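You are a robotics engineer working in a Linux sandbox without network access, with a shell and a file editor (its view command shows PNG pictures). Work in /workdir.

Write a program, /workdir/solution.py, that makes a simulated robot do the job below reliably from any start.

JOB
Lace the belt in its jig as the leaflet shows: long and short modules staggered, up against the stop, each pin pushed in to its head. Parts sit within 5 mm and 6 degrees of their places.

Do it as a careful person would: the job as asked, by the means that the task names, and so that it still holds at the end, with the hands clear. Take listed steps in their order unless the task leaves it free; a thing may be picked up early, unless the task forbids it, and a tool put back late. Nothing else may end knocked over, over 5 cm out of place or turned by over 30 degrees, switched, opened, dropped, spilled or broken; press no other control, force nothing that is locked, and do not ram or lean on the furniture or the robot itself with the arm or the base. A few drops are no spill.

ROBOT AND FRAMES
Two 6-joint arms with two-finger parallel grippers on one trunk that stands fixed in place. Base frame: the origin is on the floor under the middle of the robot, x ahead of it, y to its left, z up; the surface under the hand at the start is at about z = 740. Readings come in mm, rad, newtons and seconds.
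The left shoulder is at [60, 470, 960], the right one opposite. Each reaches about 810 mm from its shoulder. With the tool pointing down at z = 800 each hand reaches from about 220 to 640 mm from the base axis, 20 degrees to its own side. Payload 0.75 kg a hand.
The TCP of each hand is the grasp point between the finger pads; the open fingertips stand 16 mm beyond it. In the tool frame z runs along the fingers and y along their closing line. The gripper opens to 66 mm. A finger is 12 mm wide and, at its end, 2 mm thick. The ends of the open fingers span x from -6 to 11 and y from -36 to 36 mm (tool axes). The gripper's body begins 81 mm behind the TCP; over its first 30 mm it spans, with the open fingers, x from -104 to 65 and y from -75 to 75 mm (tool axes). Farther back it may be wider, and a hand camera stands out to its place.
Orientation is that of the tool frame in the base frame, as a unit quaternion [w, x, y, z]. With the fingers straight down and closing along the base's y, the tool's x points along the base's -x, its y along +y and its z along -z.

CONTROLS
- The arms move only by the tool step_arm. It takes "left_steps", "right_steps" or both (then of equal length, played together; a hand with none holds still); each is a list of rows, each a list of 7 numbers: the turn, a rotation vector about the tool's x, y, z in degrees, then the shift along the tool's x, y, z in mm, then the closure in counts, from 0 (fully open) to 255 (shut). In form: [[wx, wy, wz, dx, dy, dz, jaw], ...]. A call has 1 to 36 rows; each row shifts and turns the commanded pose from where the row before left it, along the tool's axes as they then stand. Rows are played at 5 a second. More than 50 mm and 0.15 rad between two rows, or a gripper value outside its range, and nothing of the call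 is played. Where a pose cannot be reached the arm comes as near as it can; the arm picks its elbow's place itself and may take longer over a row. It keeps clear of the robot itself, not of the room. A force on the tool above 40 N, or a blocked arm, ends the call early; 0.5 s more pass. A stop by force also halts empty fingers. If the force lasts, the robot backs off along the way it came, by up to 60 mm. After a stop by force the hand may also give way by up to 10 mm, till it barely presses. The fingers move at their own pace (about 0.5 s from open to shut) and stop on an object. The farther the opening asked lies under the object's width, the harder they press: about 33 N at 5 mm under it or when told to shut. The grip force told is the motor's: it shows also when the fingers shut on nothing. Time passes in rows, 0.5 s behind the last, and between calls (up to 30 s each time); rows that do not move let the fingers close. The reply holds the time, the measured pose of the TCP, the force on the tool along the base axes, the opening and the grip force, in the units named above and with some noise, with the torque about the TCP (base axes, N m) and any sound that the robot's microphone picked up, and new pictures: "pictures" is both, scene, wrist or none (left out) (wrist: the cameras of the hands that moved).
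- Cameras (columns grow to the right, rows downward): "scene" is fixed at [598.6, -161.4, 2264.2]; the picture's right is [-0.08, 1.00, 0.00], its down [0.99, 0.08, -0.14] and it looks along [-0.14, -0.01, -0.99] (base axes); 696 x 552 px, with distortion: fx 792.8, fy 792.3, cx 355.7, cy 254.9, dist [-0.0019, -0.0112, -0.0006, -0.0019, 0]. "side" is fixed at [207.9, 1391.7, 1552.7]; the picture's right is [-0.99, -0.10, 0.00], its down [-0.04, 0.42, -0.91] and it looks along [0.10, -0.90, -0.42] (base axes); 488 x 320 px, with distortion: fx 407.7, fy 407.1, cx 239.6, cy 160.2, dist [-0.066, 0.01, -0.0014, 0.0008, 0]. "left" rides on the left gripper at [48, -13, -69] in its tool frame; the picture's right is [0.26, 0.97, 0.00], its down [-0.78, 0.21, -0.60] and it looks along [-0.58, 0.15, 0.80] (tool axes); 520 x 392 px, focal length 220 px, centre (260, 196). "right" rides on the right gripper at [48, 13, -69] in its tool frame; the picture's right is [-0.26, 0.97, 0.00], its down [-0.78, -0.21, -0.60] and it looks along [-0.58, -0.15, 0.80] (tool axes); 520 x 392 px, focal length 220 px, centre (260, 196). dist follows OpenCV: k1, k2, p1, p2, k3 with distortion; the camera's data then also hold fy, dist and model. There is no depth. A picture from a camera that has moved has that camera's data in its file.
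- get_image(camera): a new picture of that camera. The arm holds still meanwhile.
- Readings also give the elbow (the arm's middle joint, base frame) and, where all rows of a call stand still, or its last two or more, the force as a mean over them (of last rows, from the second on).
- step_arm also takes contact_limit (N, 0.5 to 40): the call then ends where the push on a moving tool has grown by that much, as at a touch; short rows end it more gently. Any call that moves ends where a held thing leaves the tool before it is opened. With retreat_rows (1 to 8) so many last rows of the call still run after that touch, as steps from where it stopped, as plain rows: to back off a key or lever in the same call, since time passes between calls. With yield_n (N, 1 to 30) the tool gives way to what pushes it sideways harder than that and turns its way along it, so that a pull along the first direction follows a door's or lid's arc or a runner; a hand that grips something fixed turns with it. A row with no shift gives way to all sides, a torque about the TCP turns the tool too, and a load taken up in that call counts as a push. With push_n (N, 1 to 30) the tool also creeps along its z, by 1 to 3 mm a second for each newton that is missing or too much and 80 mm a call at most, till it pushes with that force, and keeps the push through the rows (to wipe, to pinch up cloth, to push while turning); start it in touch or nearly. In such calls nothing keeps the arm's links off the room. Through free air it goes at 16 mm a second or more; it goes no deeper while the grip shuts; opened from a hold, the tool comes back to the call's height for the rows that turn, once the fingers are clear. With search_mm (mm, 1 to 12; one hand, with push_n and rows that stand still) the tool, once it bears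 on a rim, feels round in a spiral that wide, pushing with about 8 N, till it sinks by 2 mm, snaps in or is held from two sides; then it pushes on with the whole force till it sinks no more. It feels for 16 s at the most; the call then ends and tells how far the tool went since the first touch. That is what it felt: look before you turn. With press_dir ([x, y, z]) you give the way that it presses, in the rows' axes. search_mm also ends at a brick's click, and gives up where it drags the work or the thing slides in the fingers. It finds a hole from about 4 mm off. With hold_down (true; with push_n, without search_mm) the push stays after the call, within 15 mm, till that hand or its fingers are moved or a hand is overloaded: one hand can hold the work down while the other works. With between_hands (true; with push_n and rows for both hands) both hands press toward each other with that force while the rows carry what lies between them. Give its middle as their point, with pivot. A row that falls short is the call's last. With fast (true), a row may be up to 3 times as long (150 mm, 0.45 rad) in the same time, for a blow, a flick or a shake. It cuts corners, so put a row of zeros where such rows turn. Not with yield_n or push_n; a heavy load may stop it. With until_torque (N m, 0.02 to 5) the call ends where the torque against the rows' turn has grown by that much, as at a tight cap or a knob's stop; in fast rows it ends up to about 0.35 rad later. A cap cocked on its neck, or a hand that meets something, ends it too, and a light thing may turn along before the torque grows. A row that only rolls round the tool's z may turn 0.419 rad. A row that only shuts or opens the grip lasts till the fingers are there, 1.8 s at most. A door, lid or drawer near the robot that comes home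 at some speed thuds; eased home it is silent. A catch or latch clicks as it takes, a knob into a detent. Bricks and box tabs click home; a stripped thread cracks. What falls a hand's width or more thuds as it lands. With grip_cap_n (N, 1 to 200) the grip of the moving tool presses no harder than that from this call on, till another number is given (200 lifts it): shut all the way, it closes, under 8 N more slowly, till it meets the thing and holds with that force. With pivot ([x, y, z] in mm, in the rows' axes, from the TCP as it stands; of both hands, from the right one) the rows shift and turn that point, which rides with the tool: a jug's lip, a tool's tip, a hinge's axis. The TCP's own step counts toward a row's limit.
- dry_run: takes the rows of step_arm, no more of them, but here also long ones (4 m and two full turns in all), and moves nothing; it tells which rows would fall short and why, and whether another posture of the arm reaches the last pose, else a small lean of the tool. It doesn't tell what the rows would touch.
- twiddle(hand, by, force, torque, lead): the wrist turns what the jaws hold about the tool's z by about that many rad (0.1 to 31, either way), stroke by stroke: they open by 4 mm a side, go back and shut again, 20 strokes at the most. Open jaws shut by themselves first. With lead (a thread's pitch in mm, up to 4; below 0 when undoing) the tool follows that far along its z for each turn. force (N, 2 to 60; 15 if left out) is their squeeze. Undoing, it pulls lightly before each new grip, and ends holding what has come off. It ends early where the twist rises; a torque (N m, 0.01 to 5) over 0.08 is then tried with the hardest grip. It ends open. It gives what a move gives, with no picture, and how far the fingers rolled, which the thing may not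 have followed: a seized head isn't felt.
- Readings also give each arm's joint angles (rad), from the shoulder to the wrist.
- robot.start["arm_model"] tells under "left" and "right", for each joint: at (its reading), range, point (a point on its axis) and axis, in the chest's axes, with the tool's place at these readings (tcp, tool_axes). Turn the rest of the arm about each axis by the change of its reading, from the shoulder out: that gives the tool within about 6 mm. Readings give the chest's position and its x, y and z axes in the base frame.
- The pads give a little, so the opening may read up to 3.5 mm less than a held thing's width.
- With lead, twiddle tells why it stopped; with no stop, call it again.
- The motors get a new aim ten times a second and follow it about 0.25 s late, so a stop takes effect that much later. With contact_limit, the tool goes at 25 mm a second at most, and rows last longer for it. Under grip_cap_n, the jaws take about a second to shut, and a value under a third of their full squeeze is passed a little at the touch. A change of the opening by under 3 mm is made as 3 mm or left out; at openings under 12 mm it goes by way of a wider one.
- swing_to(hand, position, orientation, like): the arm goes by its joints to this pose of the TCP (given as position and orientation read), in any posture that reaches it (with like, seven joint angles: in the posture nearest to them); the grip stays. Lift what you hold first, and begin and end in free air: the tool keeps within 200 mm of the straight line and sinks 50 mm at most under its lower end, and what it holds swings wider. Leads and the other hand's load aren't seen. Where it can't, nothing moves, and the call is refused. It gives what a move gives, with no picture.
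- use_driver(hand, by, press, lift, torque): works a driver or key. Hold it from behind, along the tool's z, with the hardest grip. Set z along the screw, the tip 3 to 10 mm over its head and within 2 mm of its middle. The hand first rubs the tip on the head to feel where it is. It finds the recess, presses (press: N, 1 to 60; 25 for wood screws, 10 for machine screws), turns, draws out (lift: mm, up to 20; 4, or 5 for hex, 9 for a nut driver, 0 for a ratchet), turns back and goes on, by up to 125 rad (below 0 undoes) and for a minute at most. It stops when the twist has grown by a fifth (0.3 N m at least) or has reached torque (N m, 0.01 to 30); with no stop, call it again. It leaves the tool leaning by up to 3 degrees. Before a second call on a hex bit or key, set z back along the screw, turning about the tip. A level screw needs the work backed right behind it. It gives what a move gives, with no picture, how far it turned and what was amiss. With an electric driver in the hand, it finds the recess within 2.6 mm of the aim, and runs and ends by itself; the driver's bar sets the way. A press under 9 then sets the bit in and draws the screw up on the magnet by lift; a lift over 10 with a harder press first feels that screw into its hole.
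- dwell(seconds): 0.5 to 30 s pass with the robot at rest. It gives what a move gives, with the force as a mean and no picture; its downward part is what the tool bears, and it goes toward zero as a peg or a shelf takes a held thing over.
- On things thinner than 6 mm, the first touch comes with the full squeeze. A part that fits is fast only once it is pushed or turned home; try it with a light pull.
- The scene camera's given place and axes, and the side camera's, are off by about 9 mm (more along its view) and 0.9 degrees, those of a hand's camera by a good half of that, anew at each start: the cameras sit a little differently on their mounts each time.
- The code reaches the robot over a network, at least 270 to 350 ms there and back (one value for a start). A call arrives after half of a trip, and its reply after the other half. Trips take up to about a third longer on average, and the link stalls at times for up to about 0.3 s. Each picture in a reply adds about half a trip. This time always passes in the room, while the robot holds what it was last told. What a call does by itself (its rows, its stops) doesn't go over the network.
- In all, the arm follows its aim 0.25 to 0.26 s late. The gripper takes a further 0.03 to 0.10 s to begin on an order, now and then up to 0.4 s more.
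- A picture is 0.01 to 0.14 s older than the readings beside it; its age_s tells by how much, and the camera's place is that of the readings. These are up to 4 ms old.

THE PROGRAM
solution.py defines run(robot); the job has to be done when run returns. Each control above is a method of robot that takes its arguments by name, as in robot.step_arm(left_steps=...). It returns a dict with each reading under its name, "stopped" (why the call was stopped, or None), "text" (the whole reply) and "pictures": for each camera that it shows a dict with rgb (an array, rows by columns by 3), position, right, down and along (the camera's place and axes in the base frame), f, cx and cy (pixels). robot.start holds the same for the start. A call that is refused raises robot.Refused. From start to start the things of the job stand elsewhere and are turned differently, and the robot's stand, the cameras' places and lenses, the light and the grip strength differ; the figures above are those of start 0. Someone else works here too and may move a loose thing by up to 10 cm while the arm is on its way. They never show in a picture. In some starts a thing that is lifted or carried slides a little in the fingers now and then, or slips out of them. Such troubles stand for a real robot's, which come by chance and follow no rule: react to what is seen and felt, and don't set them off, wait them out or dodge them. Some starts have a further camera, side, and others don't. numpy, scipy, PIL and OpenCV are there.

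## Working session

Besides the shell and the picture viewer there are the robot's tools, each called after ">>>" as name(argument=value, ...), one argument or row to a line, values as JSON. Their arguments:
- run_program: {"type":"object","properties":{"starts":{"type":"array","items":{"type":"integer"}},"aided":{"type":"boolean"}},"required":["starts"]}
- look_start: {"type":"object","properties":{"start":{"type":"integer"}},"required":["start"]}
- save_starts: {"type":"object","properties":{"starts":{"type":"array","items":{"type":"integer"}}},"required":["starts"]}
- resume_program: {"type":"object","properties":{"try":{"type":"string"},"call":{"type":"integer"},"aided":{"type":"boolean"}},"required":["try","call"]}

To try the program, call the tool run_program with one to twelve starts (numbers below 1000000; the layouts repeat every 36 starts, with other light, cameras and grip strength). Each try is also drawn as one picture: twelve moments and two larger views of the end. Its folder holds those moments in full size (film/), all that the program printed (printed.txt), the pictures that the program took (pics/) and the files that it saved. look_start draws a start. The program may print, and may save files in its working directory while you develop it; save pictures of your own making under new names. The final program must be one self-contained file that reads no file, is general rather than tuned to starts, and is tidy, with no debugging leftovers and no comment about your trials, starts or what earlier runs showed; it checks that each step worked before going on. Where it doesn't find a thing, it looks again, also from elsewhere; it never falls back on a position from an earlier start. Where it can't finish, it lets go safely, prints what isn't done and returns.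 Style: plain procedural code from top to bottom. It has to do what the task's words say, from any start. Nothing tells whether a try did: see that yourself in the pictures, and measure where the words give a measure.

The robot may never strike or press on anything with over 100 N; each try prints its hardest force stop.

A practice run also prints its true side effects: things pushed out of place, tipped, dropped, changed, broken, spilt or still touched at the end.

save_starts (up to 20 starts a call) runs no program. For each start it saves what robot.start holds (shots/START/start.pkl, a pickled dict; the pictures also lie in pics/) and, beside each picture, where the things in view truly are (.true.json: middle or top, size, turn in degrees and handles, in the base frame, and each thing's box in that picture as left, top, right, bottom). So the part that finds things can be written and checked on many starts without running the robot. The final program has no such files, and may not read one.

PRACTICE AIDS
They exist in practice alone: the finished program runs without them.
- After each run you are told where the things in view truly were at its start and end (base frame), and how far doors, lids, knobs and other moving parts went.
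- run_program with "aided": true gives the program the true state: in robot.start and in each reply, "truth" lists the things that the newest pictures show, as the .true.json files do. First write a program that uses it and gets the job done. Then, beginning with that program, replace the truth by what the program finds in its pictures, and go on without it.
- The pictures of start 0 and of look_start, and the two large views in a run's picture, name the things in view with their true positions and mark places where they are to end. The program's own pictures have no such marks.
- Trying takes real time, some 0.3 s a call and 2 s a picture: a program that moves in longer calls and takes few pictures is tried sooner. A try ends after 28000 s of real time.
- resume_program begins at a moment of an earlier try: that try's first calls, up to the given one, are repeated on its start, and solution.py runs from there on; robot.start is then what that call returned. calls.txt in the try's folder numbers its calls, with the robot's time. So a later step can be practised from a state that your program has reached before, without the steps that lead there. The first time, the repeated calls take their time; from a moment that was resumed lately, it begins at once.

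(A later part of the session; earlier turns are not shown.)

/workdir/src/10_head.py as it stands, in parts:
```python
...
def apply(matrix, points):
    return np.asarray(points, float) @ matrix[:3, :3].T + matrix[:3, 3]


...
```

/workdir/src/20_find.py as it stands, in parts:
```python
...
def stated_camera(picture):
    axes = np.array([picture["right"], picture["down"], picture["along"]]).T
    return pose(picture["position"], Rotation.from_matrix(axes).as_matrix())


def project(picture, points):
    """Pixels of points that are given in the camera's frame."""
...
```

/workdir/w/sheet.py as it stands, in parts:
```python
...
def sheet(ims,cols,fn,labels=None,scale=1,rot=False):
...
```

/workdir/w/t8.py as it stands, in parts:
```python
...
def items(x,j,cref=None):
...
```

```bash
cd /workdir; cat w/vis.py w/base.py w/kin.py w/t7.py w/t8.py w/sheet.py
```

```text
import numpy as np, cv2
from scipy.spatial.transform import Rotation as Rot
from scipy.ndimage import map_coordinates
from scipy.optimize import least_squares
from kin import *
def T(R=np.eye(3),p=(0,0,0)):
    M=np.eye(4);M[:3,:3]=R;M[:3,3]=p;return M
def Tv(v): return T(rv(v[3:6]),v[:3])
def vT(M): return np.r_[M[:3,3],Rot.from_matrix(M[:3,:3]).as_rotvec()]
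def Rz(a): return rv([0,0,np.radians(a)])
inv=np.linalg.inv
def camT(pic): return T(Rot.from_matrix(np.array([pic['right'],pic['down'],pic['along']]).T).as_matrix(),pic['position'])
def app(M,P): return P@M[:3,:3].T+M[:3,3]
def proj(pic,P): return P[...,:2]/np.maximum(P[...,2:],1)*pic['f']+[pic['cx']-.5,pic['cy']-.5]
def seg(a,b,n,step=2.,m=1.):
    a=np.array(a,float);b=np.array(b,float);L=np.linalg.norm(b-a)
    k=max(2,int(round(L/step)));s=np.linspace(m/L,1-m/L,k)[:,None]
    return np.hstack([a+s*(b-a),np.tile((b-a)/L,(k,1)),np.tile(n,(k,1))])
G0=dict(b=11.,kw=11.5,h=19.,r=7.,e=0.5)
def module_edges(n,c,g=G0,cnt=None):
    b,kw,h,r,e=g['b'],g['kw'],g['h'],g['r'],g['e'];E=[];L=n*6.25-e
    def sg(a,b_,nn,k):
        a=np.array(a,float);b_=np.array(b_,float);l=np.linalg.norm(b_-a);s=np.linspace(1.2/l,1-1.2/l,k)[:,None]
        return np.hstack([a+s*(b_-a),np.tile((b_-a)/l,(k,1)),np.tile(nn,(k,1))])
    for k in range(n):
        s=1 if k%2 else -1; x=(k+.5)*12.5-n*6.25
        for d in(-1,1): E.append(sg([x+d*kw/2,s*b,14],[x+d*kw/2,s*(h+2),14],[d,0,0],5))
        E.append(sg([max(-L,x-12.5+kw/2),-s*b,14],[min(L,x+12.5-kw/2),-s*b,14],[0,-s,0],5))
        v=np.array([s*c[1]-h,c[2]-7]);a=np.arctan2(v[1],v[0])-np.arccos(r/np.linalg.norm(v))
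        if a>-0.2:
            y,z=s*(h+r*np.cos(a)),7+r*np.sin(a)
            E.append(sg([x-kw/2,y,z],[x+kw/2,y,z],[0,s*np.cos(a),np.sin(a)],5))
    for d in(-1,1): E.append(sg([d*L,-b,14],[d*L,b,14],[d,0,0],10))
    return np.vstack(E)
def normals(pic,M,E):
    u=proj(pic,app(M,E[:,:3]));t=proj(pic,app(M,E[:,:3]+.1*E[:,3:6]))-u;o=proj(pic,app(M,E[:,:3]+.1*E[:,6:9]))-u
    n=np.c_[-t[:,1],t[:,0]];n/=np.linalg.norm(n,axis=1)[:,None]+1e-12
    return u,n*np.sign((n*o).sum(1))[:,None]
def search(ch,u,n,rad,thr=4):
    s=np.arange(-rad-1,rad+1.01,.5);P=u[:,None]+s[None,:,None]*n[:,None]
    v=map_coordinates(ch,[P[...,1],P[...,0]],order=1,mode='nearest')
    g=(v[:,:-2]-v[:,2:]);s=s[1:-1]
    w=g*np.exp(-.5*(s/(rad+.5))**2);w[:,0]=w[:,-1]=-1e9
    w[:,1:-1][(g[:,1:-1]<g[:,:-2])|(g[:,1:-1]<g[:,2:])]=-1e9
    k=np.clip(w.argmax(1),1,len(s)-2);i=np.arange(len(u))
    a,b,c=g[i,k-1],g[i,k],g[i,k+1]
    d=s[k]+.25*np.clip((a-c)/np.minimum(a-2*b+c,-1e-6),-1,1)
    H,W=ch.shape
    ok=(w[i,k]>thr)&(u[:,0]>2)&(u[:,0]<W-3)&(u[:,1]>2)&(u[:,1]<H-3)
    return d,ok,b
def blue(pic):
    im=cv2.GaussianBlur(pic['rgb'].astype(np.float32),(0,0),.7);return im[...,2]-.4*im[...,0]
def fit(pic,ch,M,efn,rads=(12,8,5,3,2,2),sig=(30,30,30,.1,.1,.1),thr=3):
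    M0=M.copy();x=np.zeros(6);sig=np.array(sig,float)
    for rad in rads:
        M=M0@Tv(x);E=efn(inv(M)[:3,3]);u,n=normals(pic,M,E);d,ok,_=search(ch,u,n,rad,thr)
        q=(u+d[:,None]*n)[ok];n=n[ok];P=E[ok,:3]
        f=lambda x:np.r_[((proj(pic,app(M0@Tv(x),P))-q)*n).sum(1),x/sig]
        r=least_squares(f,x,loss='cauchy',f_scale=max(.4,rad/5),max_nfev=8,x_scale=sig);x=r.x
    res=r.fun[:-6]
    return M0@Tv(x),(np.abs(res)<.7).sum()/len(E),np.median(np.abs(res)) if len(res) else 9
def draw(pic,items,sc=3):
    im=cv2.resize(pic['rgb'],None,fx=sc,fy=sc,interpolation=cv2.INTER_CUBIC)
    for M,E in items:
        for u in proj(pic,app(M,E[:,:3])):
            if np.abs(u).max()<5000: cv2.circle(im,(int((u[0]+.5)*sc*16-8),int((u[1]+.5)*sc*16-8)),20,(255,0,0),-1,cv2.LINE_AA,4)
    return im
def multi(pic,ch,M,efn,span=12,st=6):
    best=None
    for dx in np.arange(-span,span+1,st):
        for dy in np.arange(-span,span+1,st):
            r=fit(pic,ch,M@T(p=(dx,dy,0)),efn,rads=(8,6,4,3,2))
            if best is None or r[1]>best[1]: best=r
    return best
import numpy as np, cv2, pickle
from scipy.spatial.transform import Rotation as Rot
np.set_printoptions(precision=2, suppress=True, linewidth=170)
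def qR(q): return Rot.from_quat([q[1],q[2],q[3],q[0]]).as_matrix()
def Rz(a): return Rot.from_euler('z',a,degrees=True).as_matrix()
def Ry(a): return Rot.from_euler('y',a,degrees=True).as_matrix()
def Rx(a): return Rot.from_euler('x',a,degrees=True).as_matrix()
DOWN=np.diag([-1.,1,-1])
S={}
LOG=[]
def init(robot):
    S['robot']=robot; S['r']=robot.start
    for h in ('left','right'):
        S[h]=[np.array(robot.start[h+'_position']),qR(robot.start[h+'_orientation']),0]
def pose(h): return np.array(S['r'][h+'_position']),qR(S['r'][h+'_orientation'])
def rows_to(h,p,R,jaw=None,step=40,ang=7,n=None):
    p0,R0,j=S[h]
    if jaw is None: jaw=j
    rv=Rot.from_matrix(R0.T@R).as_rotvec()
    if n is None: n=int(max(1,np.ceil(np.linalg.norm(p-p0)/step),np.ceil(np.degrees(np.linalg.norm(rv))/ang)))
    rows=[];Rc=R0
    for i in range(n):
        rows.append([*np.degrees(rv/n),*(Rc.T@(p-p0)/n),jaw]); Rc=Rc@Rot.from_rotvec(rv/n).as_matrix()
    S[h]=[np.array(p,float),R,jaw]
    return [[float(x) for x in r] for r in rows]
def go(h,p,R,jaw=None,step=40,pic='none',n=None,tag='',**kw):
    p=np.array(p,float)
    rows=rows_to(h,p,R,jaw,step,n=n)
    r=S['robot'].step_arm(**{h+'_steps':rows},pictures=pic,**kw); S['r']=r
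    pm,Rm=pose(h)
    LOG.append((tag,h,p,R,r))
    print(tag,h,'t',r['time_s'],'cmd',p,'err',pm-p,'rot',np.degrees(Rot.from_matrix(Rm@R.T).as_rotvec()),'F',r[h+'_force'],'o',r[h+'_opening'],r[h+'_gripper_force'],r['stopped'] or '')
    return r
def save(): pickle.dump(LOG,open('log.pkl','wb'))
import numpy as np
from scipy.spatial.transform import Rotation as Rot
np.set_printoptions(precision=2, suppress=True, linewidth=190)
def qR(q): return Rot.from_quat([q[1],q[2],q[3],q[0]]).as_matrix()
def rv(v): return Rot.from_rotvec(v).as_matrix()
J6=[0,1,3,4,5,6]
def fk(m,q,jac=False):
    R=np.eye(3);t=np.zeros(3);ax=[];pt=[]
    for i,j in enumerate(J6):
        a=np.array(m['axis'][j]);a/=np.linalg.norm(a);p=np.array(m['point'][j])
        ax.append(R@a);pt.append(R@p+t)
        Rj=rv(a*(q[i]-m['at'][j])); t=t+R@(p-Rj@p); R=R@Rj
    p=R@np.array(m['tcp'])+t; Rt=R@Rot.from_matrix(np.array(m['tool_axes']).T).as_matrix()
    if jac: return p+[0,0,960],Rt,np.array([[*np.cross(a,p-o),*a] for a,o in zip(ax,pt)]).T
    return p+[0,0,960],Rt
def ik(m,p,R,q):
    q=np.array(q,float)
    for _ in range(30):
        p0,R0,J=fk(m,q,True)
        e=np.r_[p-p0,Rot.from_matrix(R@R0.T).as_rotvec()]
        q+=np.linalg.solve(J,e)
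        if np.abs(e).max()<1e-6: break
    return q
import sys; sys.path.insert(0,'w')
from vis import *; from sheet import sheet
import pickle
def toolT(r,h): return T(qR(r[h+'_orientation']),r[h+'_position'])
def fed(g,o):
    xf,xr,t,xf1,y1,xr2,y3,y0=g;E=[]
    def sg(a,b,nn,k,m=.08):
        a=np.array(a,float);b=np.array(b,float);s=np.linspace(m,1-m,k)[:,None]
        return np.hstack([a+s*(b-a),np.tile((b-a)/np.linalg.norm(b-a),(k,1)),np.tile(nn,(k,1))])
    for s in(-1,1):
        y=o/2+y0
        E+=[sg([xf,s*y,16],[xf1,s*(y+y1),-24],[-.3,-s,0],24),sg([xf,s*y,16],[xr,s*y,16],[0,0,1],8,.15),sg([xr,s*(y+t),16],[xr2,s*(y+y3),-9],[1,s*.2,.2],20)]
    return np.vstack(E)
def red(pic): return -cv2.GaussianBlur(pic['rgb'][...,0].astype(np.float32),(0,0),.7)
L=pickle.load(open('runs/005_start0/log.pkl','rb'));L4=pickle.load(open('runs/004_start9/log.pkl','rb'))
g=np.array([-4.7,4.7,1.,-9,0,14,10,0.])
pic=L[114][4]['pictures']['right'];M=T(p=(0,0,0))
X0=inv(toolT(L[114][4],'right'))@camT(pic)
# shape from one start with several openings
D=[(L[i][4]['pictures']['right'],L[i][4]['right_opening'],0) for i in (114,115,116,117)]+[(L4[i][4]['pictures']['left'],L4[i][4]['left_opening'],1) for i in(21,23,25)]+[(L4[i][4]['pictures']['right'],66,2) for i in(15,16)]
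Ms=[inv(X0)@T(p=(1.6,2.84,4.1)),inv(inv(toolT(L4[21][4],'left'))@camT(L4[21][4]['pictures']['left'])),inv(inv(toolT(L4[15][4],'right'))@camT(L4[15][4]['pictures']['right']))]
M0=[inv(X0),Ms[1].copy(),Ms[2].copy()]
def init(pic,M,g,o=66):
    best=None;ch=red(pic)
    for dx in(-6,-2,2,6):
        for dy in(-6,-2,2,6):
            r=fit(pic,ch,M@T(p=(dx,dy,0)),lambda c:fed(g,o),rads=(8,5,3,2),sig=(20,20,20,.002,.002,.002),thr=5)
            if best is None or r[1]>best[1]: best=r
    return best
def bundle(D,Ms,M0,g,rads):
  for rad in rads:
    Q=[]
    for pic,o,k in D:
        u,n=normals(pic,Ms[k],fed(g,o));d,ok,_=search(red(pic),u,n,rad,5);Q.append((u+d[:,None]*n,n,ok))
    def f(x):
        r=[]
        for (pic,o,k),(q,n,ok) in zip(D,Q):
            r.append((((proj(pic,app(M0[k]@Tv(x[8+6*k:14+6*k]),fed(x[:8],o)[:,:3]))-q)*n).sum(1))[ok])
        return np.concatenate(r+[(x[8:].reshape(-1,6)/[12,12,12,.03,.03,.03]).ravel(),[x[7]*10,x[4]*10]])
    r=least_squares(f,np.r_[g,np.concatenate([vT(inv(a)@b) for a,b in zip(M0,Ms)])],loss='cauchy',f_scale=rad/4,max_nfev=10,x_scale='jac')
    g=r.x[:8];Ms=[a@Tv(r.x[8+6*k:14+6*k]) for k,a in enumerate(M0)];print(g,np.median(np.abs(r.fun)))
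  return g,Ms
g,m_=bundle(D[:4],Ms[:1],M0[:1],g,(16,10,6,4,2));Ms[0]=m_[0]
for k,i in((1,4),(2,7)): Ms[k]=init(D[i][0],M0[k],g)[0]
g,Ms=bundle(D,Ms,M0,g,(4,2,2))
print([vT(inv(a)@b)*[1,1,1,57,57,57] for a,b in zip(M0,Ms)])
sheet([draw(p,[(Ms[k],fed(g,o))],2)[200:700] for p,o,k in D[::2]][:4],2,'w/a.png',scale=.8)
A=[]
for s in range(36):
    st=pickle.load(open(f'shots/{s}/start.pkl','rb'))
    for h in('left','right'):
        pic=st['pictures'][h];M=inv(camT(pic))@toolT(st,h);r=init(pic,M,g);A.append(np.r_[vT(inv(M)@r[0])[:3],r[1],inv(M)[:3,3]])
A=np.array(A);k=A[:,3]>.6;print(k.sum(),A[k].mean(0),A[k].std(0),np.abs(A[k]).max(0),A[::2].std(0),A[::2].mean(0),A[1::2].mean(0))
import sys; sys.path.insert(0,'w')
from vis import *; from sheet import sheet
import pickle,json
G0.update(b=11.4,kw=11.5)
L=pickle.load(open('runs/005_start0/log.pkl','rb'));C5=pickle.load(open('w/c5.pkl','rb'))
m=pickle.load(open('shots/0/start.pkl','rb'))['arm_model']['right']
def toolT(r,h): return T(qR(r[h+'_orientation']),r[h+'_position'])
def sg(a,b,nn,k,m=.04):
    a=np.array(a,float);b=np.array(b,float);s=np.linspace(m,1-m,k)[:,None]
    return np.hstack([a+s*(b-a),np.tile((b-a)/np.linalg.norm(b-a),(k,1)),np.tile(nn,(k,1))])
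def jig(g,c):
    W,Lp,w,hr,H,ws=g;A=[];B=[]
    def face(out,a,b,n,lo,hi,k):
        vis=np.dot(np.array(n)[:2],c[:2]-np.array(a))>0
        z=lo if vis else hi
        out.append(sg([*a,z],[*b,z],[0,0,-1] if vis else n,k))
    face(A,(0,0),(0,-Lp),(1,0,0),0,hr,50);face(A,(-w,ws),(-w,-Lp),(-1,0,0),0,hr,50)
    face(A,(0,0),(W,0),(0,-1,0),0,hr,30);face(A,(-w,ws),(W,ws),(0,1,0),0,hr,30)
    face(A,(W,0),(W,ws),(1,0,0),0,hr,6);face(A,(-w,-Lp),(0,-Lp),(0,-1,0),0,hr,6)
    face(B,(W,0),(W,-Lp),(1,0,0),-H,0,50);face(B,(0,-Lp),(W,-Lp),(0,-1,0),-H,0,30)
    return np.vstack(A),np.vstack(B)
def pin(g,c):
    r,lc,rt,rh,th=g;E=[]
    d=np.hypot(c[1],c[2]);u=np.array([0,c[1],c[2]])/d;v=np.array([0,-u[2],u[1]])
    for s in(-1,1):
        n=lambda r:s*v*np.sqrt(1-(r/d)**2)+u*r/d
        E+=[sg([-76+lc+2,0,0]+r*n(r),[76-th-6,0,0]+r*n(r),n(r),30),sg([-76,0,0]+rt*n(rt),[-76+lc,0,0]+r*n(r),n(r),5,.2),sg([76-th,0,0]+rh*n(rh),[76,0,0]+rh*n(rh),n(rh),3,.3)]
    sx=np.sign(c[0]-76)
    for a in(-.6,-.3,0,.3,.6):
        rad=-sx*u*np.cos(a)+v*np.sin(a);E.append([[*([76,0,0]+rh*rad),*np.cross([1,0,0],rad),1,0,0]])
    sx=np.sign(c[0]+76);E.append([[*([-76,0,0]+rt*u*sx),*v,-1,0,0]]*2)
    return np.vstack(E)
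def chans(pic):
    im=cv2.GaussianBlur(pic['rgb'].astype(np.float32),(0,0),.7);R,G,B=im.transpose(2,0,1)
    return dict(m=B-.4*R,g=G-R,p=B-R)
th=json.load(open('shots/0/pics/000_scene.true.json'))['things']
mods=[(t['centre'],t['yaw'],8 if 'long' in t['name'] else 4) for t in th if 'module' in t['name']];pins=[t['centre'] for t in th if 'pin' in t['name']]
views=list(range(120,143))
Q={i:ik(m,toolT(L[i][4],'right')[:3,3],toolT(L[i][4],'right')[:3,:3],np.array(L[i][4]['right_joint angles'])[J6]) for i in views}
X0=inv(toolT(L[114][4],'right'))@camT(L[114][4]['pictures']['right'])
def kin(i,k):
    p,R=fk(m,Q[i]+k[:6]);return T(R,p)@Tv(k[6:12])@X0
r=least_squares(lambda k:np.r_[np.concatenate([vT(inv(C5[i])@kin(i,k))*[1,1,1,300,300,300] for i in C5]),k/([.03]*6+[4]*3+[.01]*3)],np.zeros(12));print(r.x*([57.3]*6+[1]*3+[57.3]*3))
cams={i:kin(i,r.x) for i in views}
x=np.r_[150,265,10,9,20,10, 530.6,-198.1,-90, 3,7,1,5,4, np.ravel([[p[0],p[1],y] for p,y,n in mods]),np.ravel([[p[0],p[1],-97] for p in pins]),759,np.zeros(6*len(views))];x0=x.copy();N=57
CH={i:chans(L[i][4]['pictures']['right']) for i in views}
def items(x,j,cref=None):
    i=views[j];Ci=inv(cams[i]@Tv(x[N+6*j:N+6+6*j]));c=cams[i][:3,3];out=[]
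    W=T(Rz(x[8]),(x[6],x[7],740+x[4]));A,B=jig(x[:6],app(inv(T(Rz(-90),(530.6,-198,760))),c));out+=[(Ci@W,A,'g'),(Ci@W,B,'p')]
    if 124<=i<=132:
      for k,(p,y,n) in enumerate(mods):
        W=T(Rz(x[16+3*k]),(x[14+3*k],x[15+3*k],740));key=(j,k)
        if key not in MC: MC[key]=module_edges(n,app(inv(W),c))[::2]
        out.append((Ci@W,MC[key],'m'))
    if i>=136:
      for k in range(4):
        W=T(Rz(x[46+3*k]),(x[44+3*k],x[45+3*k],x[56]));out.append((Ci@W,pin(x[9:14],app(inv(W),c)),'p'))
    return out
MC={}
from scipy.sparse import lil_matrix
for rad in (10,7,4,3,2,2):
    D=[]
    for j,i in enumerate(views):
        pic=L[i][4]['pictures']['right'];d_=[]
        for M,E,ch in items(x,j):
            u,n=normals(pic,M,E);d,ok,_=search(CH[i][ch],u,n,rad,6);ok&=app(M,E[:,:3])[:,2]>30;d_.append((u+d[:,None]*n,n,ok))
        D.append(d_)
    def fv(x,j):
        pic=L[views[j]][4]['pictures']['right']
        return np.concatenate([(((proj(pic,app(M,E[:,:3]))-q)*n).sum(1)+(.25 if ch=='m' else 0))[ok] for (M,E,ch),(q,n,ok) in zip(items(x,j),D[j])])
    sig=np.r_[[50]*14,[.3]*30,[.3]*13,np.tile([10,10,10,.03,.03,.03],len(views))]*3
    for it in range(2):
        Hh=np.diag(1/sig**2);b=(x-x0)/sig**2;al=[]
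        for j in range(len(views)):
            r0=fv(x,j);idx=list(range(N))+list(range(N+6*j,N+6*j+6));J=np.zeros((len(r0),len(idx)))
            for a,k in enumerate(idx):
                xx=x.copy();xx[k]+=1e-5;J[:,a]=(fv(xx,j)-r0)/1e-5
            w=1/(1+(r0/(rad/5))**2);Hh[np.ix_(idx,idx)]+=J.T@(J*w[:,None]);b[idx]+=J.T@(w*r0);al.append(r0)
        x-=np.linalg.solve(Hh,b)
    print(x[:14],np.median(np.abs(np.concatenate(al))))
print(x[44:57])
pickle.dump({i:(Q[i],cams[i]@Tv(x[N+6*j:N+6+6*j]),np.linalg.inv(Hh)[N+6*j:N+6+6*j,N+6*j:N+6+6*j]) for j,i in enumerate(views)},open('w/c5b.pkl','wb'))
sheet([draw(L[views[j]][4]['pictures']['right'],[(M,E) for M,E,_ in items(x,j)],2) for j in (3,14,17,20)],2,'w/a.png',scale=.9)
import cv2,numpy as np
def sheet(ims,cols,fn,labels=None,scale=1,rot=False):
    out=[]
    for i,im in enumerate(ims):
        im=np.ascontiguousarray(im[:,:,::-1])
        if rot: im=np.ascontiguousarray(im[::-1,::-1])
        if scale!=1: im=cv2.resize(im,None,fx=scale,fy=scale,interpolation=cv2.INTER_CUBIC if scale>1 else cv2.INTER_AREA)
        cv2.putText(im,str(labels[i] if labels else i),(3,16),0,0.55,(0,255,255),2)
        out.append(im)
    H=max(o.shape[0] for o in out);W=max(o.shape[1] for o in out)
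    out=[cv2.copyMakeBorder(o,0,H-o.shape[0],0,W-o.shape[1],0) for o in out]
    while len(out)%cols: out.append(np.zeros_like(out[0]))
    cv2.imwrite(fn,np.vstack([np.hstack(out[i:i+cols]) for i in range(0,len(out),cols)]))
```

```bash
cd /workdir; ls start0/pics shots/3/pics; cat shots/3/pics/000_scene.true.json | head -c 3000; python -c "
import pickle
st=pickle.load(open('shots/3/start.pkl','rb'))
for k,v in st.items():
    if k!='pictures': print(k, str(v)[:900])
print({k:{a:(b if a!='rgb' else b.shape) for a,b in v.items()} for k,v in st['pictures'].items()})
"
```

```text
shots/3/pics:
000_left.json
000_left.png
000_left.true.json
000_right.json
000_right.png
000_right.true.json
000_scene.json
000_scene.png
000_scene.true.json
000_side.json
000_side.png
000_side.true.json

start0/pics:
000_left.json
000_left.png
000_right.json
000_right.png
000_scene.json
000_scene.png
000_side.json
000_side.png
{"time_s": 0.0, "things": [{"name": "long belt module", "centre": [260.0, 236.0, 747.0], "size": [99.0, 52.0, 14.0], "yaw": -98.0, "tilt": 0, "foot_top_z": [740.0, 754.0], "box": [160, 284, 218, 315]}, {"name": "short belt module", "centre": [304.0, 121.0, 747.0], "size": [49.0, 52.0, 14.0], "yaw": -76.0, "tilt": 0, "foot_top_z": [740.0, 754.0], "box": [236, 257, 266, 290]}, {"name": "long belt module", "centre": [268.0, 3.0, 747.0], "size": [99.0, 52.0, 14.0], "yaw": -58.0, "tilt": 0, "foot_top_z": [740.0, 754.0], "box": [289, 264, 341, 317]}, {"name": "short belt module", "centre": [433.0, 239.0, 747.0], "size": [49.0, 52.0, 14.0], "yaw": -141.0, "tilt": 0, "foot_top_z": [740.0, 754.0], "box": [168, 194, 207, 222]}, {"name": "hinge pin", "centre": [391.0, -514.0, 759.0], "size": [152.0, 10.0, 10.0], "yaw": -101.0, "tilt": 15, "foot_top_z": [753.0, 765.0], "box": [549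, 206, 632, 223]}, {"name": "long belt module", "centre": [385.0, 113.0, 747.0], "size": [99.0, 52.0, 14.0], "yaw": -86.0, "tilt": 0, "foot_top_z": [740.0, 754.0], "box": [227, 214, 282, 246]}, {"name": "short belt module", "centre": [372.0, -16.0, 747.0], "size": [49.0, 52.0, 14.0], "yaw": 89.0, "tilt": 0, "foot_top_z": [740.0, 754.0], "box": [310, 226, 337, 249]}, {"name": "hinge pin", "centre": [428.0, -521.0, 759.0], "size": [152.0, 10.0, 10.0], "yaw": -101.0, "tilt": 15, "foot_top_z": [753.0, 765.0], "box": [551, 187, 634, 203]}, {"name": "long belt module", "centre": [613.0, 217.0, 747.0], "size": [99.0, 52.0, 14.0], "yaw": 9.0, "tilt": 0, "foot_top_z": [740.0, 754.0], "box": [182, 90, 216, 143]}, {"name": "short belt module", "centre": [468.0, 132.0, 747.0], "size": [49.0, 52.0, 14.0], "yaw": -117.0, "tilt": 0, "foot_top_z": [740.0, 754.0], "box": [226, 173, 262, 202]}, {"name": "hinge pin", "centre": [465.0, -528.0, 759.0], "size": [152.0, 10.0, 10.0], "yaw": -101.0, "tilt": 15, "foot_top_z": [753.0, 765.0], "box": [554, 168, 634, 183]}, {"name": "long belt module", "centre": [526.0, -12.0, 747.0], "size": [99.0, 52.0, 14.0], "yaw": -3.0, "tilt": 0, "foot_top_z": [740.0, 754.0], "box": [305, 129, 333, 181]}, {"name": "short belt module", "centre": [621.0, 63.0, 747.0], "size": [49.0, 52.0, 14.0], "yaw": 3.0, "tilt": 0, "foot_top_z": [740.0, 754.0], "box": [265, 96, 294, 124]}, {"name": "hinge pin", "centre": [503.0, -536.0, 759.0], "size": [152.0, 10.0, 10.0], "yaw": -101.0, "tilt": 15, "foot_top_z": [753.0, 765.0], "box": [555, 148, 636, 164]}]}stopped None
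text time_s: 0.0
left_position: [354.2, 222.4, 1072.3]
left_orientation: [-0.008, 0.001, 1.0, 0.006]
left_force: [-0.3, 0.1, 0.6]
left_ft_torque: [-0.02, -0.02, 0.01]
left_opening: 66.0
left_gripper_force: 0.2
left_joint angles: [0.698, 0.099, 0.0, 1.407, 0.002, 1.655, 0.696]
left_elbow: [127.9, 413.1, 1253.0]
right_position: [340.6, -89.1, 993.9]
right_orientation: [-0.007, -0.004, 1.0, -0.01]
right_force: [-0.5, -0.8, 0.1]
right_ft_torque: [0.0, 0.01, 0.02]
right_opening: 66.0
right_gripper_force: 0.0
right_joint angles: [0.935, 0.426, 0.0, 1.196, 0.0, 1.545, 0.929]
right_elbow: [166.0, -326.2, 1209.2]
chest position: [0.1, 0.1, 960.0]
chest axes: [[1.0, 0.0004, 0.0], [-0.0004, 1.0, 0.0], [0.0, 0.0, 1.0]]
time_s 0.0
left_position [354.2, 222.4, 1072.3]
left_orientation [-0.008, 0.001, 1.0, 0.006]
left_force [-0.3, 0.1, 0.6]
left_ft_torque [-0.02, -0.02, 0.01]
left_opening 66.0
left_gripper_force 0.2
left_joint angles [0.698, 0.099, 0.0, 1.407, 0.002, 1.655, 0.696]
left_elbow [127.9, 413.1, 1253.0]
right_position [340.6, -89.1, 993.9]
right_orientation [-0.007, -0.004, 1.0, -0.01]
right_force [-0.5, -0.8, 0.1]
right_ft_torque [0.0, 0.01, 0.02]
right_opening 66.0
right_gripper_force 0.0
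right_joint angles [0.935, 0.426, 0.0, 1.196, 0.0, 1.545, 0.929]
right_elbow [166.0, -326.2, 1209.2]
chest position [0.1, 0.1, 960.0]
chest axes [[1.0, 0.0004, 0.0], [-0.0004, 1.0, 0.0], [0.0, 0.0, 1.0]]
arm_model {'left': {'at': [0.69883, 0.09983, 0.0, 1.40656, 0.0014, 1.65475, 0.69586], 'range': [[-3.05433, 3.05433], [-1.81514, 1.22173], [0.0, 0.0], [0.03491, 3.10669], [-3.05433, 3.05433], [-1.8326, 2.19911], [-3.05433, 3.05433]], 'point': [[60.0, 470.0, -48.0], [60.0, 470.0, 0.0], [60.0, 470.0, 0.0], [128.3, 412.6, 292.6], [281.1, 284.3, 305.4], [357.5, 220.1, 311.9], [355.8, 221.3, 207.1]], 'axis': [[0.0, 0.0, -1.0], [0.6433, 0.7656, 0.0], [0.0, 0.0, 0.0], [0.6433, 0.7656, 0.0], [-0.764, 0.642, -0.0643], [0.6434, 0.7656, -0.0015], [0.0159, -0.0115, 0.9998]], 'slides': [False, False, False, False, False, False, False], 'tcp': [354.4, 222.3, 112.2], 'tool_axes': [[-0.9999, 0.0022, 0.0152], [0.0024, 0.9999, 0.0114], [-0.0151, 0.0115, -0.9998]]}, 'right': {'at': [0.93602, 0.42603, 0.0, 1.19485, 0.0007, 1.54462, 0.92817], 'range': [[-3.05433, 3.05433], [-1.81514, 1.22173], [0.0, 0.0], [0.03491, 3.1
{'scene': {'position': array([ 161.4,  -71.7, 1853.2]), 'right': array([-0.0432, -0.9991,  0.    ]), 'down': array([-0.9868,  0.0427, -0.156 ]), 'along': array([ 0.1559, -0.0067, -0.9878]), 'f': 596.1, 'cx': 355.7, 'cy': 254.9, 'fy': 595.7, 'dist': array([-0.0019, -0.0112, -0.0006, -0.0019,  0.    ]), 'model': 'radial', 'age_s': 0.102, 'rgb': (552, 696, 3)}, 'right': {'position': array([ 294.4,  -75.2, 1063.8]), 'right': array([ 0.249 ,  0.9682, -0.023 ]), 'down': array([ 0.7864, -0.1883,  0.5883]), 'along': array([ 0.5653, -0.1645, -0.8083]), 'f': 219.5, 'cx': 260.0, 'cy': 196.0, 'age_s': 0.098, 'rgb': (392, 520, 3)}, 'left': {'position': array([ 307.2,  209.1, 1143. ]), 'right':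 array([-0.2534,  0.9673,  0.0144]), 'down': array([0.786 , 0.1972, 0.5859]), 'along': array([ 0.5639,  0.1599, -0.8102]), 'f': 219.5, 'cx': 260.0, 'cy': 196.0, 'age_s': 0.112, 'rgb': (392, 520, 3)}, 'side': {'position': array([  60.6,  707.9, 1182.9]), 'right': array([-0.9337, -0.3581,  0.    ]), 'down': array([-0.16  ,  0.4172, -0.8946]), 'along': array([ 0.3203, -0.8353, -0.4468]), 'f': 395.7, 'cx': 239.6, 'cy': 160.2, 'fy': 395.1, 'dist': array([-0.066 ,  0.01  , -0.0014,  0.0008,  0.    ]), 'model': 'radial', 'age_s': 0.084, 'rgb': (320, 488, 3)}}
```

View /workdir/start0/pics/000_scene.png

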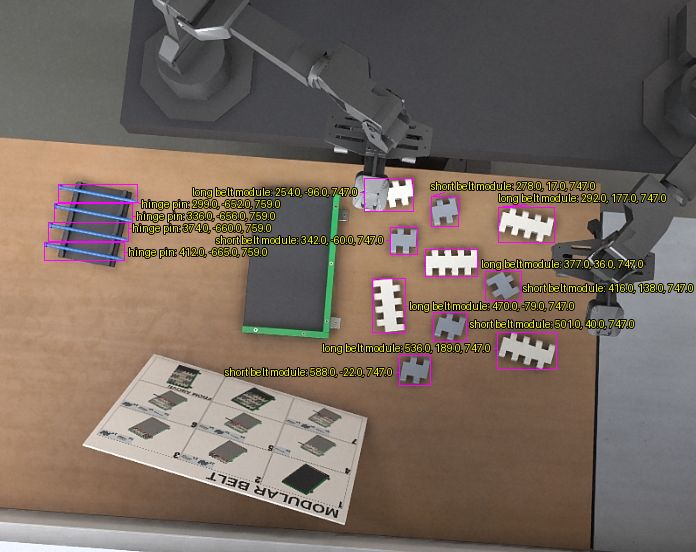

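View /workdir/w/a.png

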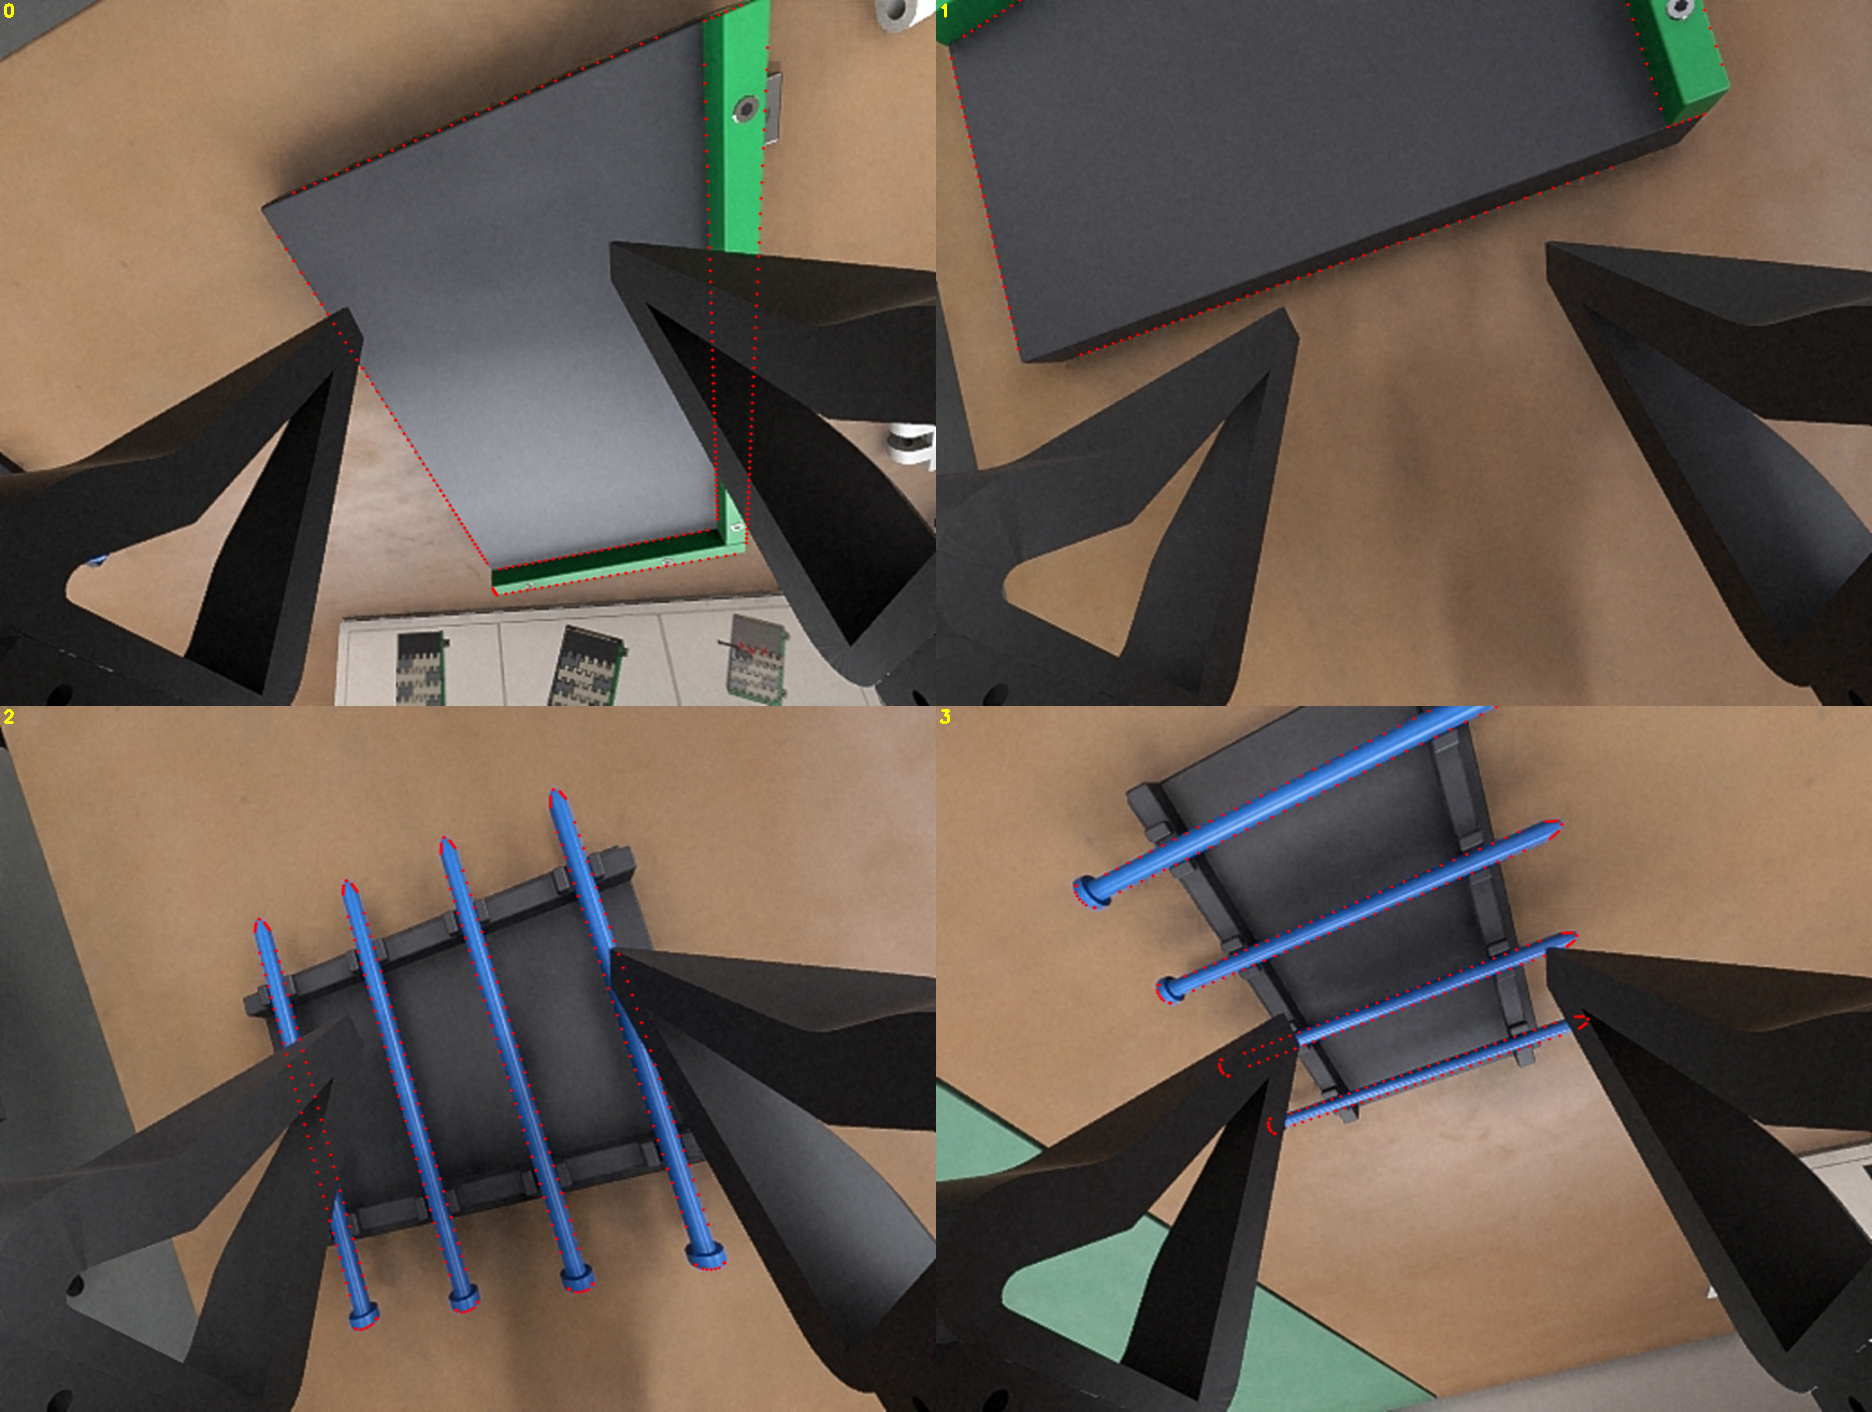

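```bash
cd /workdir; cat > w/t11.py <<'E'
import sys,pickle,json; sys.path.insert(0,'w')
exec(open('src/10_head.py').read()+open('src/20_find.py').read())
from sheet import sheet
ims=[]
for s in range(36):
    st=pickle.load(open(f'shots/{s}/start.pkl','rb'));pic=st['pictures']['scene']
    xs,ys=np.arange(1000,-150,-5.),np.arange(950,-950,-5.)
    P=np.stack([*np.meshgrid(xs,ys,indexing='ij'),np.full((len(xs),len(ys)),745.)],-1)
    ims.append(cv2.remap(pic['rgb'],project(pic,apply(inv(stated_camera(pic)),P)).astype(np.float32),None,cv2.INTER_AREA))
    th=json.load(open(f'shots/{s}/pics/000_scene.true.json'))['things']
    from collections import Counter
    print(s,dict(Counter(t['name'].split()[0] for t in th)),end='; ')
sheet(ims,5,'w/a.png')
st=pickle.load(open('shots/3/start.pkl','rb'));print(st['arm_model']['right'])
E
python w/t11.py
```

```text
0 {'long': 5, 'short': 5, 'hinge': 4}; 1 {'long': 5, 'short': 5, 'hinge': 4, 'belt': 1}; 2 {'long': 5, 'short': 5, 'hinge': 4}; 3 {'long': 5, 'short': 5, 'hinge': 4}; 4 {'long': 5, 'short': 5, 'hinge': 4}; 5 {'long': 5, 'short': 5, 'hinge': 4, 'belt': 1}; 6 {'long': 5, 'short': 5, 'hinge': 4}; 7 {'long': 5, 'short': 5, 'hinge': 4, 'belt': 1}; 8 {'long': 5, 'short': 5, 'hinge': 4, 'belt': 1}; 9 {'long': 5, 'short': 5, 'hinge': 4, 'pin': 1, 'roll': 1}; 10 {'long': 5, 'short': 5, 'hinge': 4}; 11 {'long': 5, 'short': 5, 'hinge': 4}; 12 {'long': 5, 'short': 5, 'hinge': 4}; 13 {'long': 5, 'short': 5, 'hinge': 4}; 14 {'long': 5, 'short': 5, 'hinge': 4}; 15 {'long': 5, 'short': 5, 'hinge': 4}; 16 {'long': 5, 'short': 5, 'hinge': 4}; 17 {'long': 5, 'short': 5, 'hinge': 4}; 18 {'long': 5, 'short': 5, 'hinge': 4}; 19 {'long': 5, 'short': 5, 'hinge': 4}; 20 {'long': 5, 'short': 5, 'hinge': 4, 'pin': 1, 'belt': 1}; 21 {'long': 5, 'short':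 5, 'hinge': 4}; 22 {'long': 5, 'short': 5, 'hinge': 4}; 23 {'long': 5, 'short': 5, 'hinge': 4, 'belt': 1, 'pin': 1}; 24 {'long': 5, 'short': 5, 'hinge': 4}; 25 {'long': 5, 'short': 5, 'hinge': 4}; 26 {'long': 5, 'short': 5, 'hinge': 4}; 27 {'long': 5, 'short': 5, 'hinge': 4}; 28 {'long': 5, 'short': 5, 'hinge': 4, 'belt': 1, 'pin': 1}; 29 {'long': 5, 'short': 5, 'hinge': 4, 'pin': 1, 'belt': 1}; 30 {'long': 5, 'short': 5, 'hinge': 4, 'belt': 1, 'pin': 1}; 31 {'long': 5, 'short': 5, 'hinge': 4}; 32 {'long': 5, 'short': 5, 'hinge': 4}; 33 {'long': 5, 'short': 5, 'hinge': 4, 'pin': 1, 'roll': 1}; 34 {'long': 5, 'short': 5, 'hinge': 4}; 35 {'long': 5, 'short': 5, 'hinge': 4}; {'at': [0.93602, 0.42603, 0.0, 1.19485, 0.0007, 1.54462, 0.92817], 'range': [[-3.05433, 3.05433], [-1.81514, 1.22173], [0.0, 0.0], [0.03491, 3.10669], [-3.05433, 3.05433], [-1.8326, 2.19911], [-3.05433, 3.05433]], 'point': [[60.0, -470.0, -48.1], [60.0, -470.0, 0.0], [60.0, -470.0, 0.0], [165.7, -326.5, 248.6], [284.1, -165.7, 238.6], [343.4, -85.2, 233.6], [341.8, -87.2, 128.8]], 'axis': [[0.0, 0.0, 1.0], [-0.8052, 0.593, 0.0], [0.0, 0.0, 0.0], [-0.8052, 0.593, 0.0], [0.5923, 0.8042, -0.05], [-0.8052, 0.593, 0.0008], [-0.0148, -0.0188, -0.9997]], 'slides': [False, False, False, False, False, False, False], 'tcp': [340.5, -89.0, 33.9], 'tool_axes': [[-0.9999, -0.0068, 0.0141], [-0.0071, 0.9998, -0.0187], [-0.014, -0.0188, -0.9997]]}
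```

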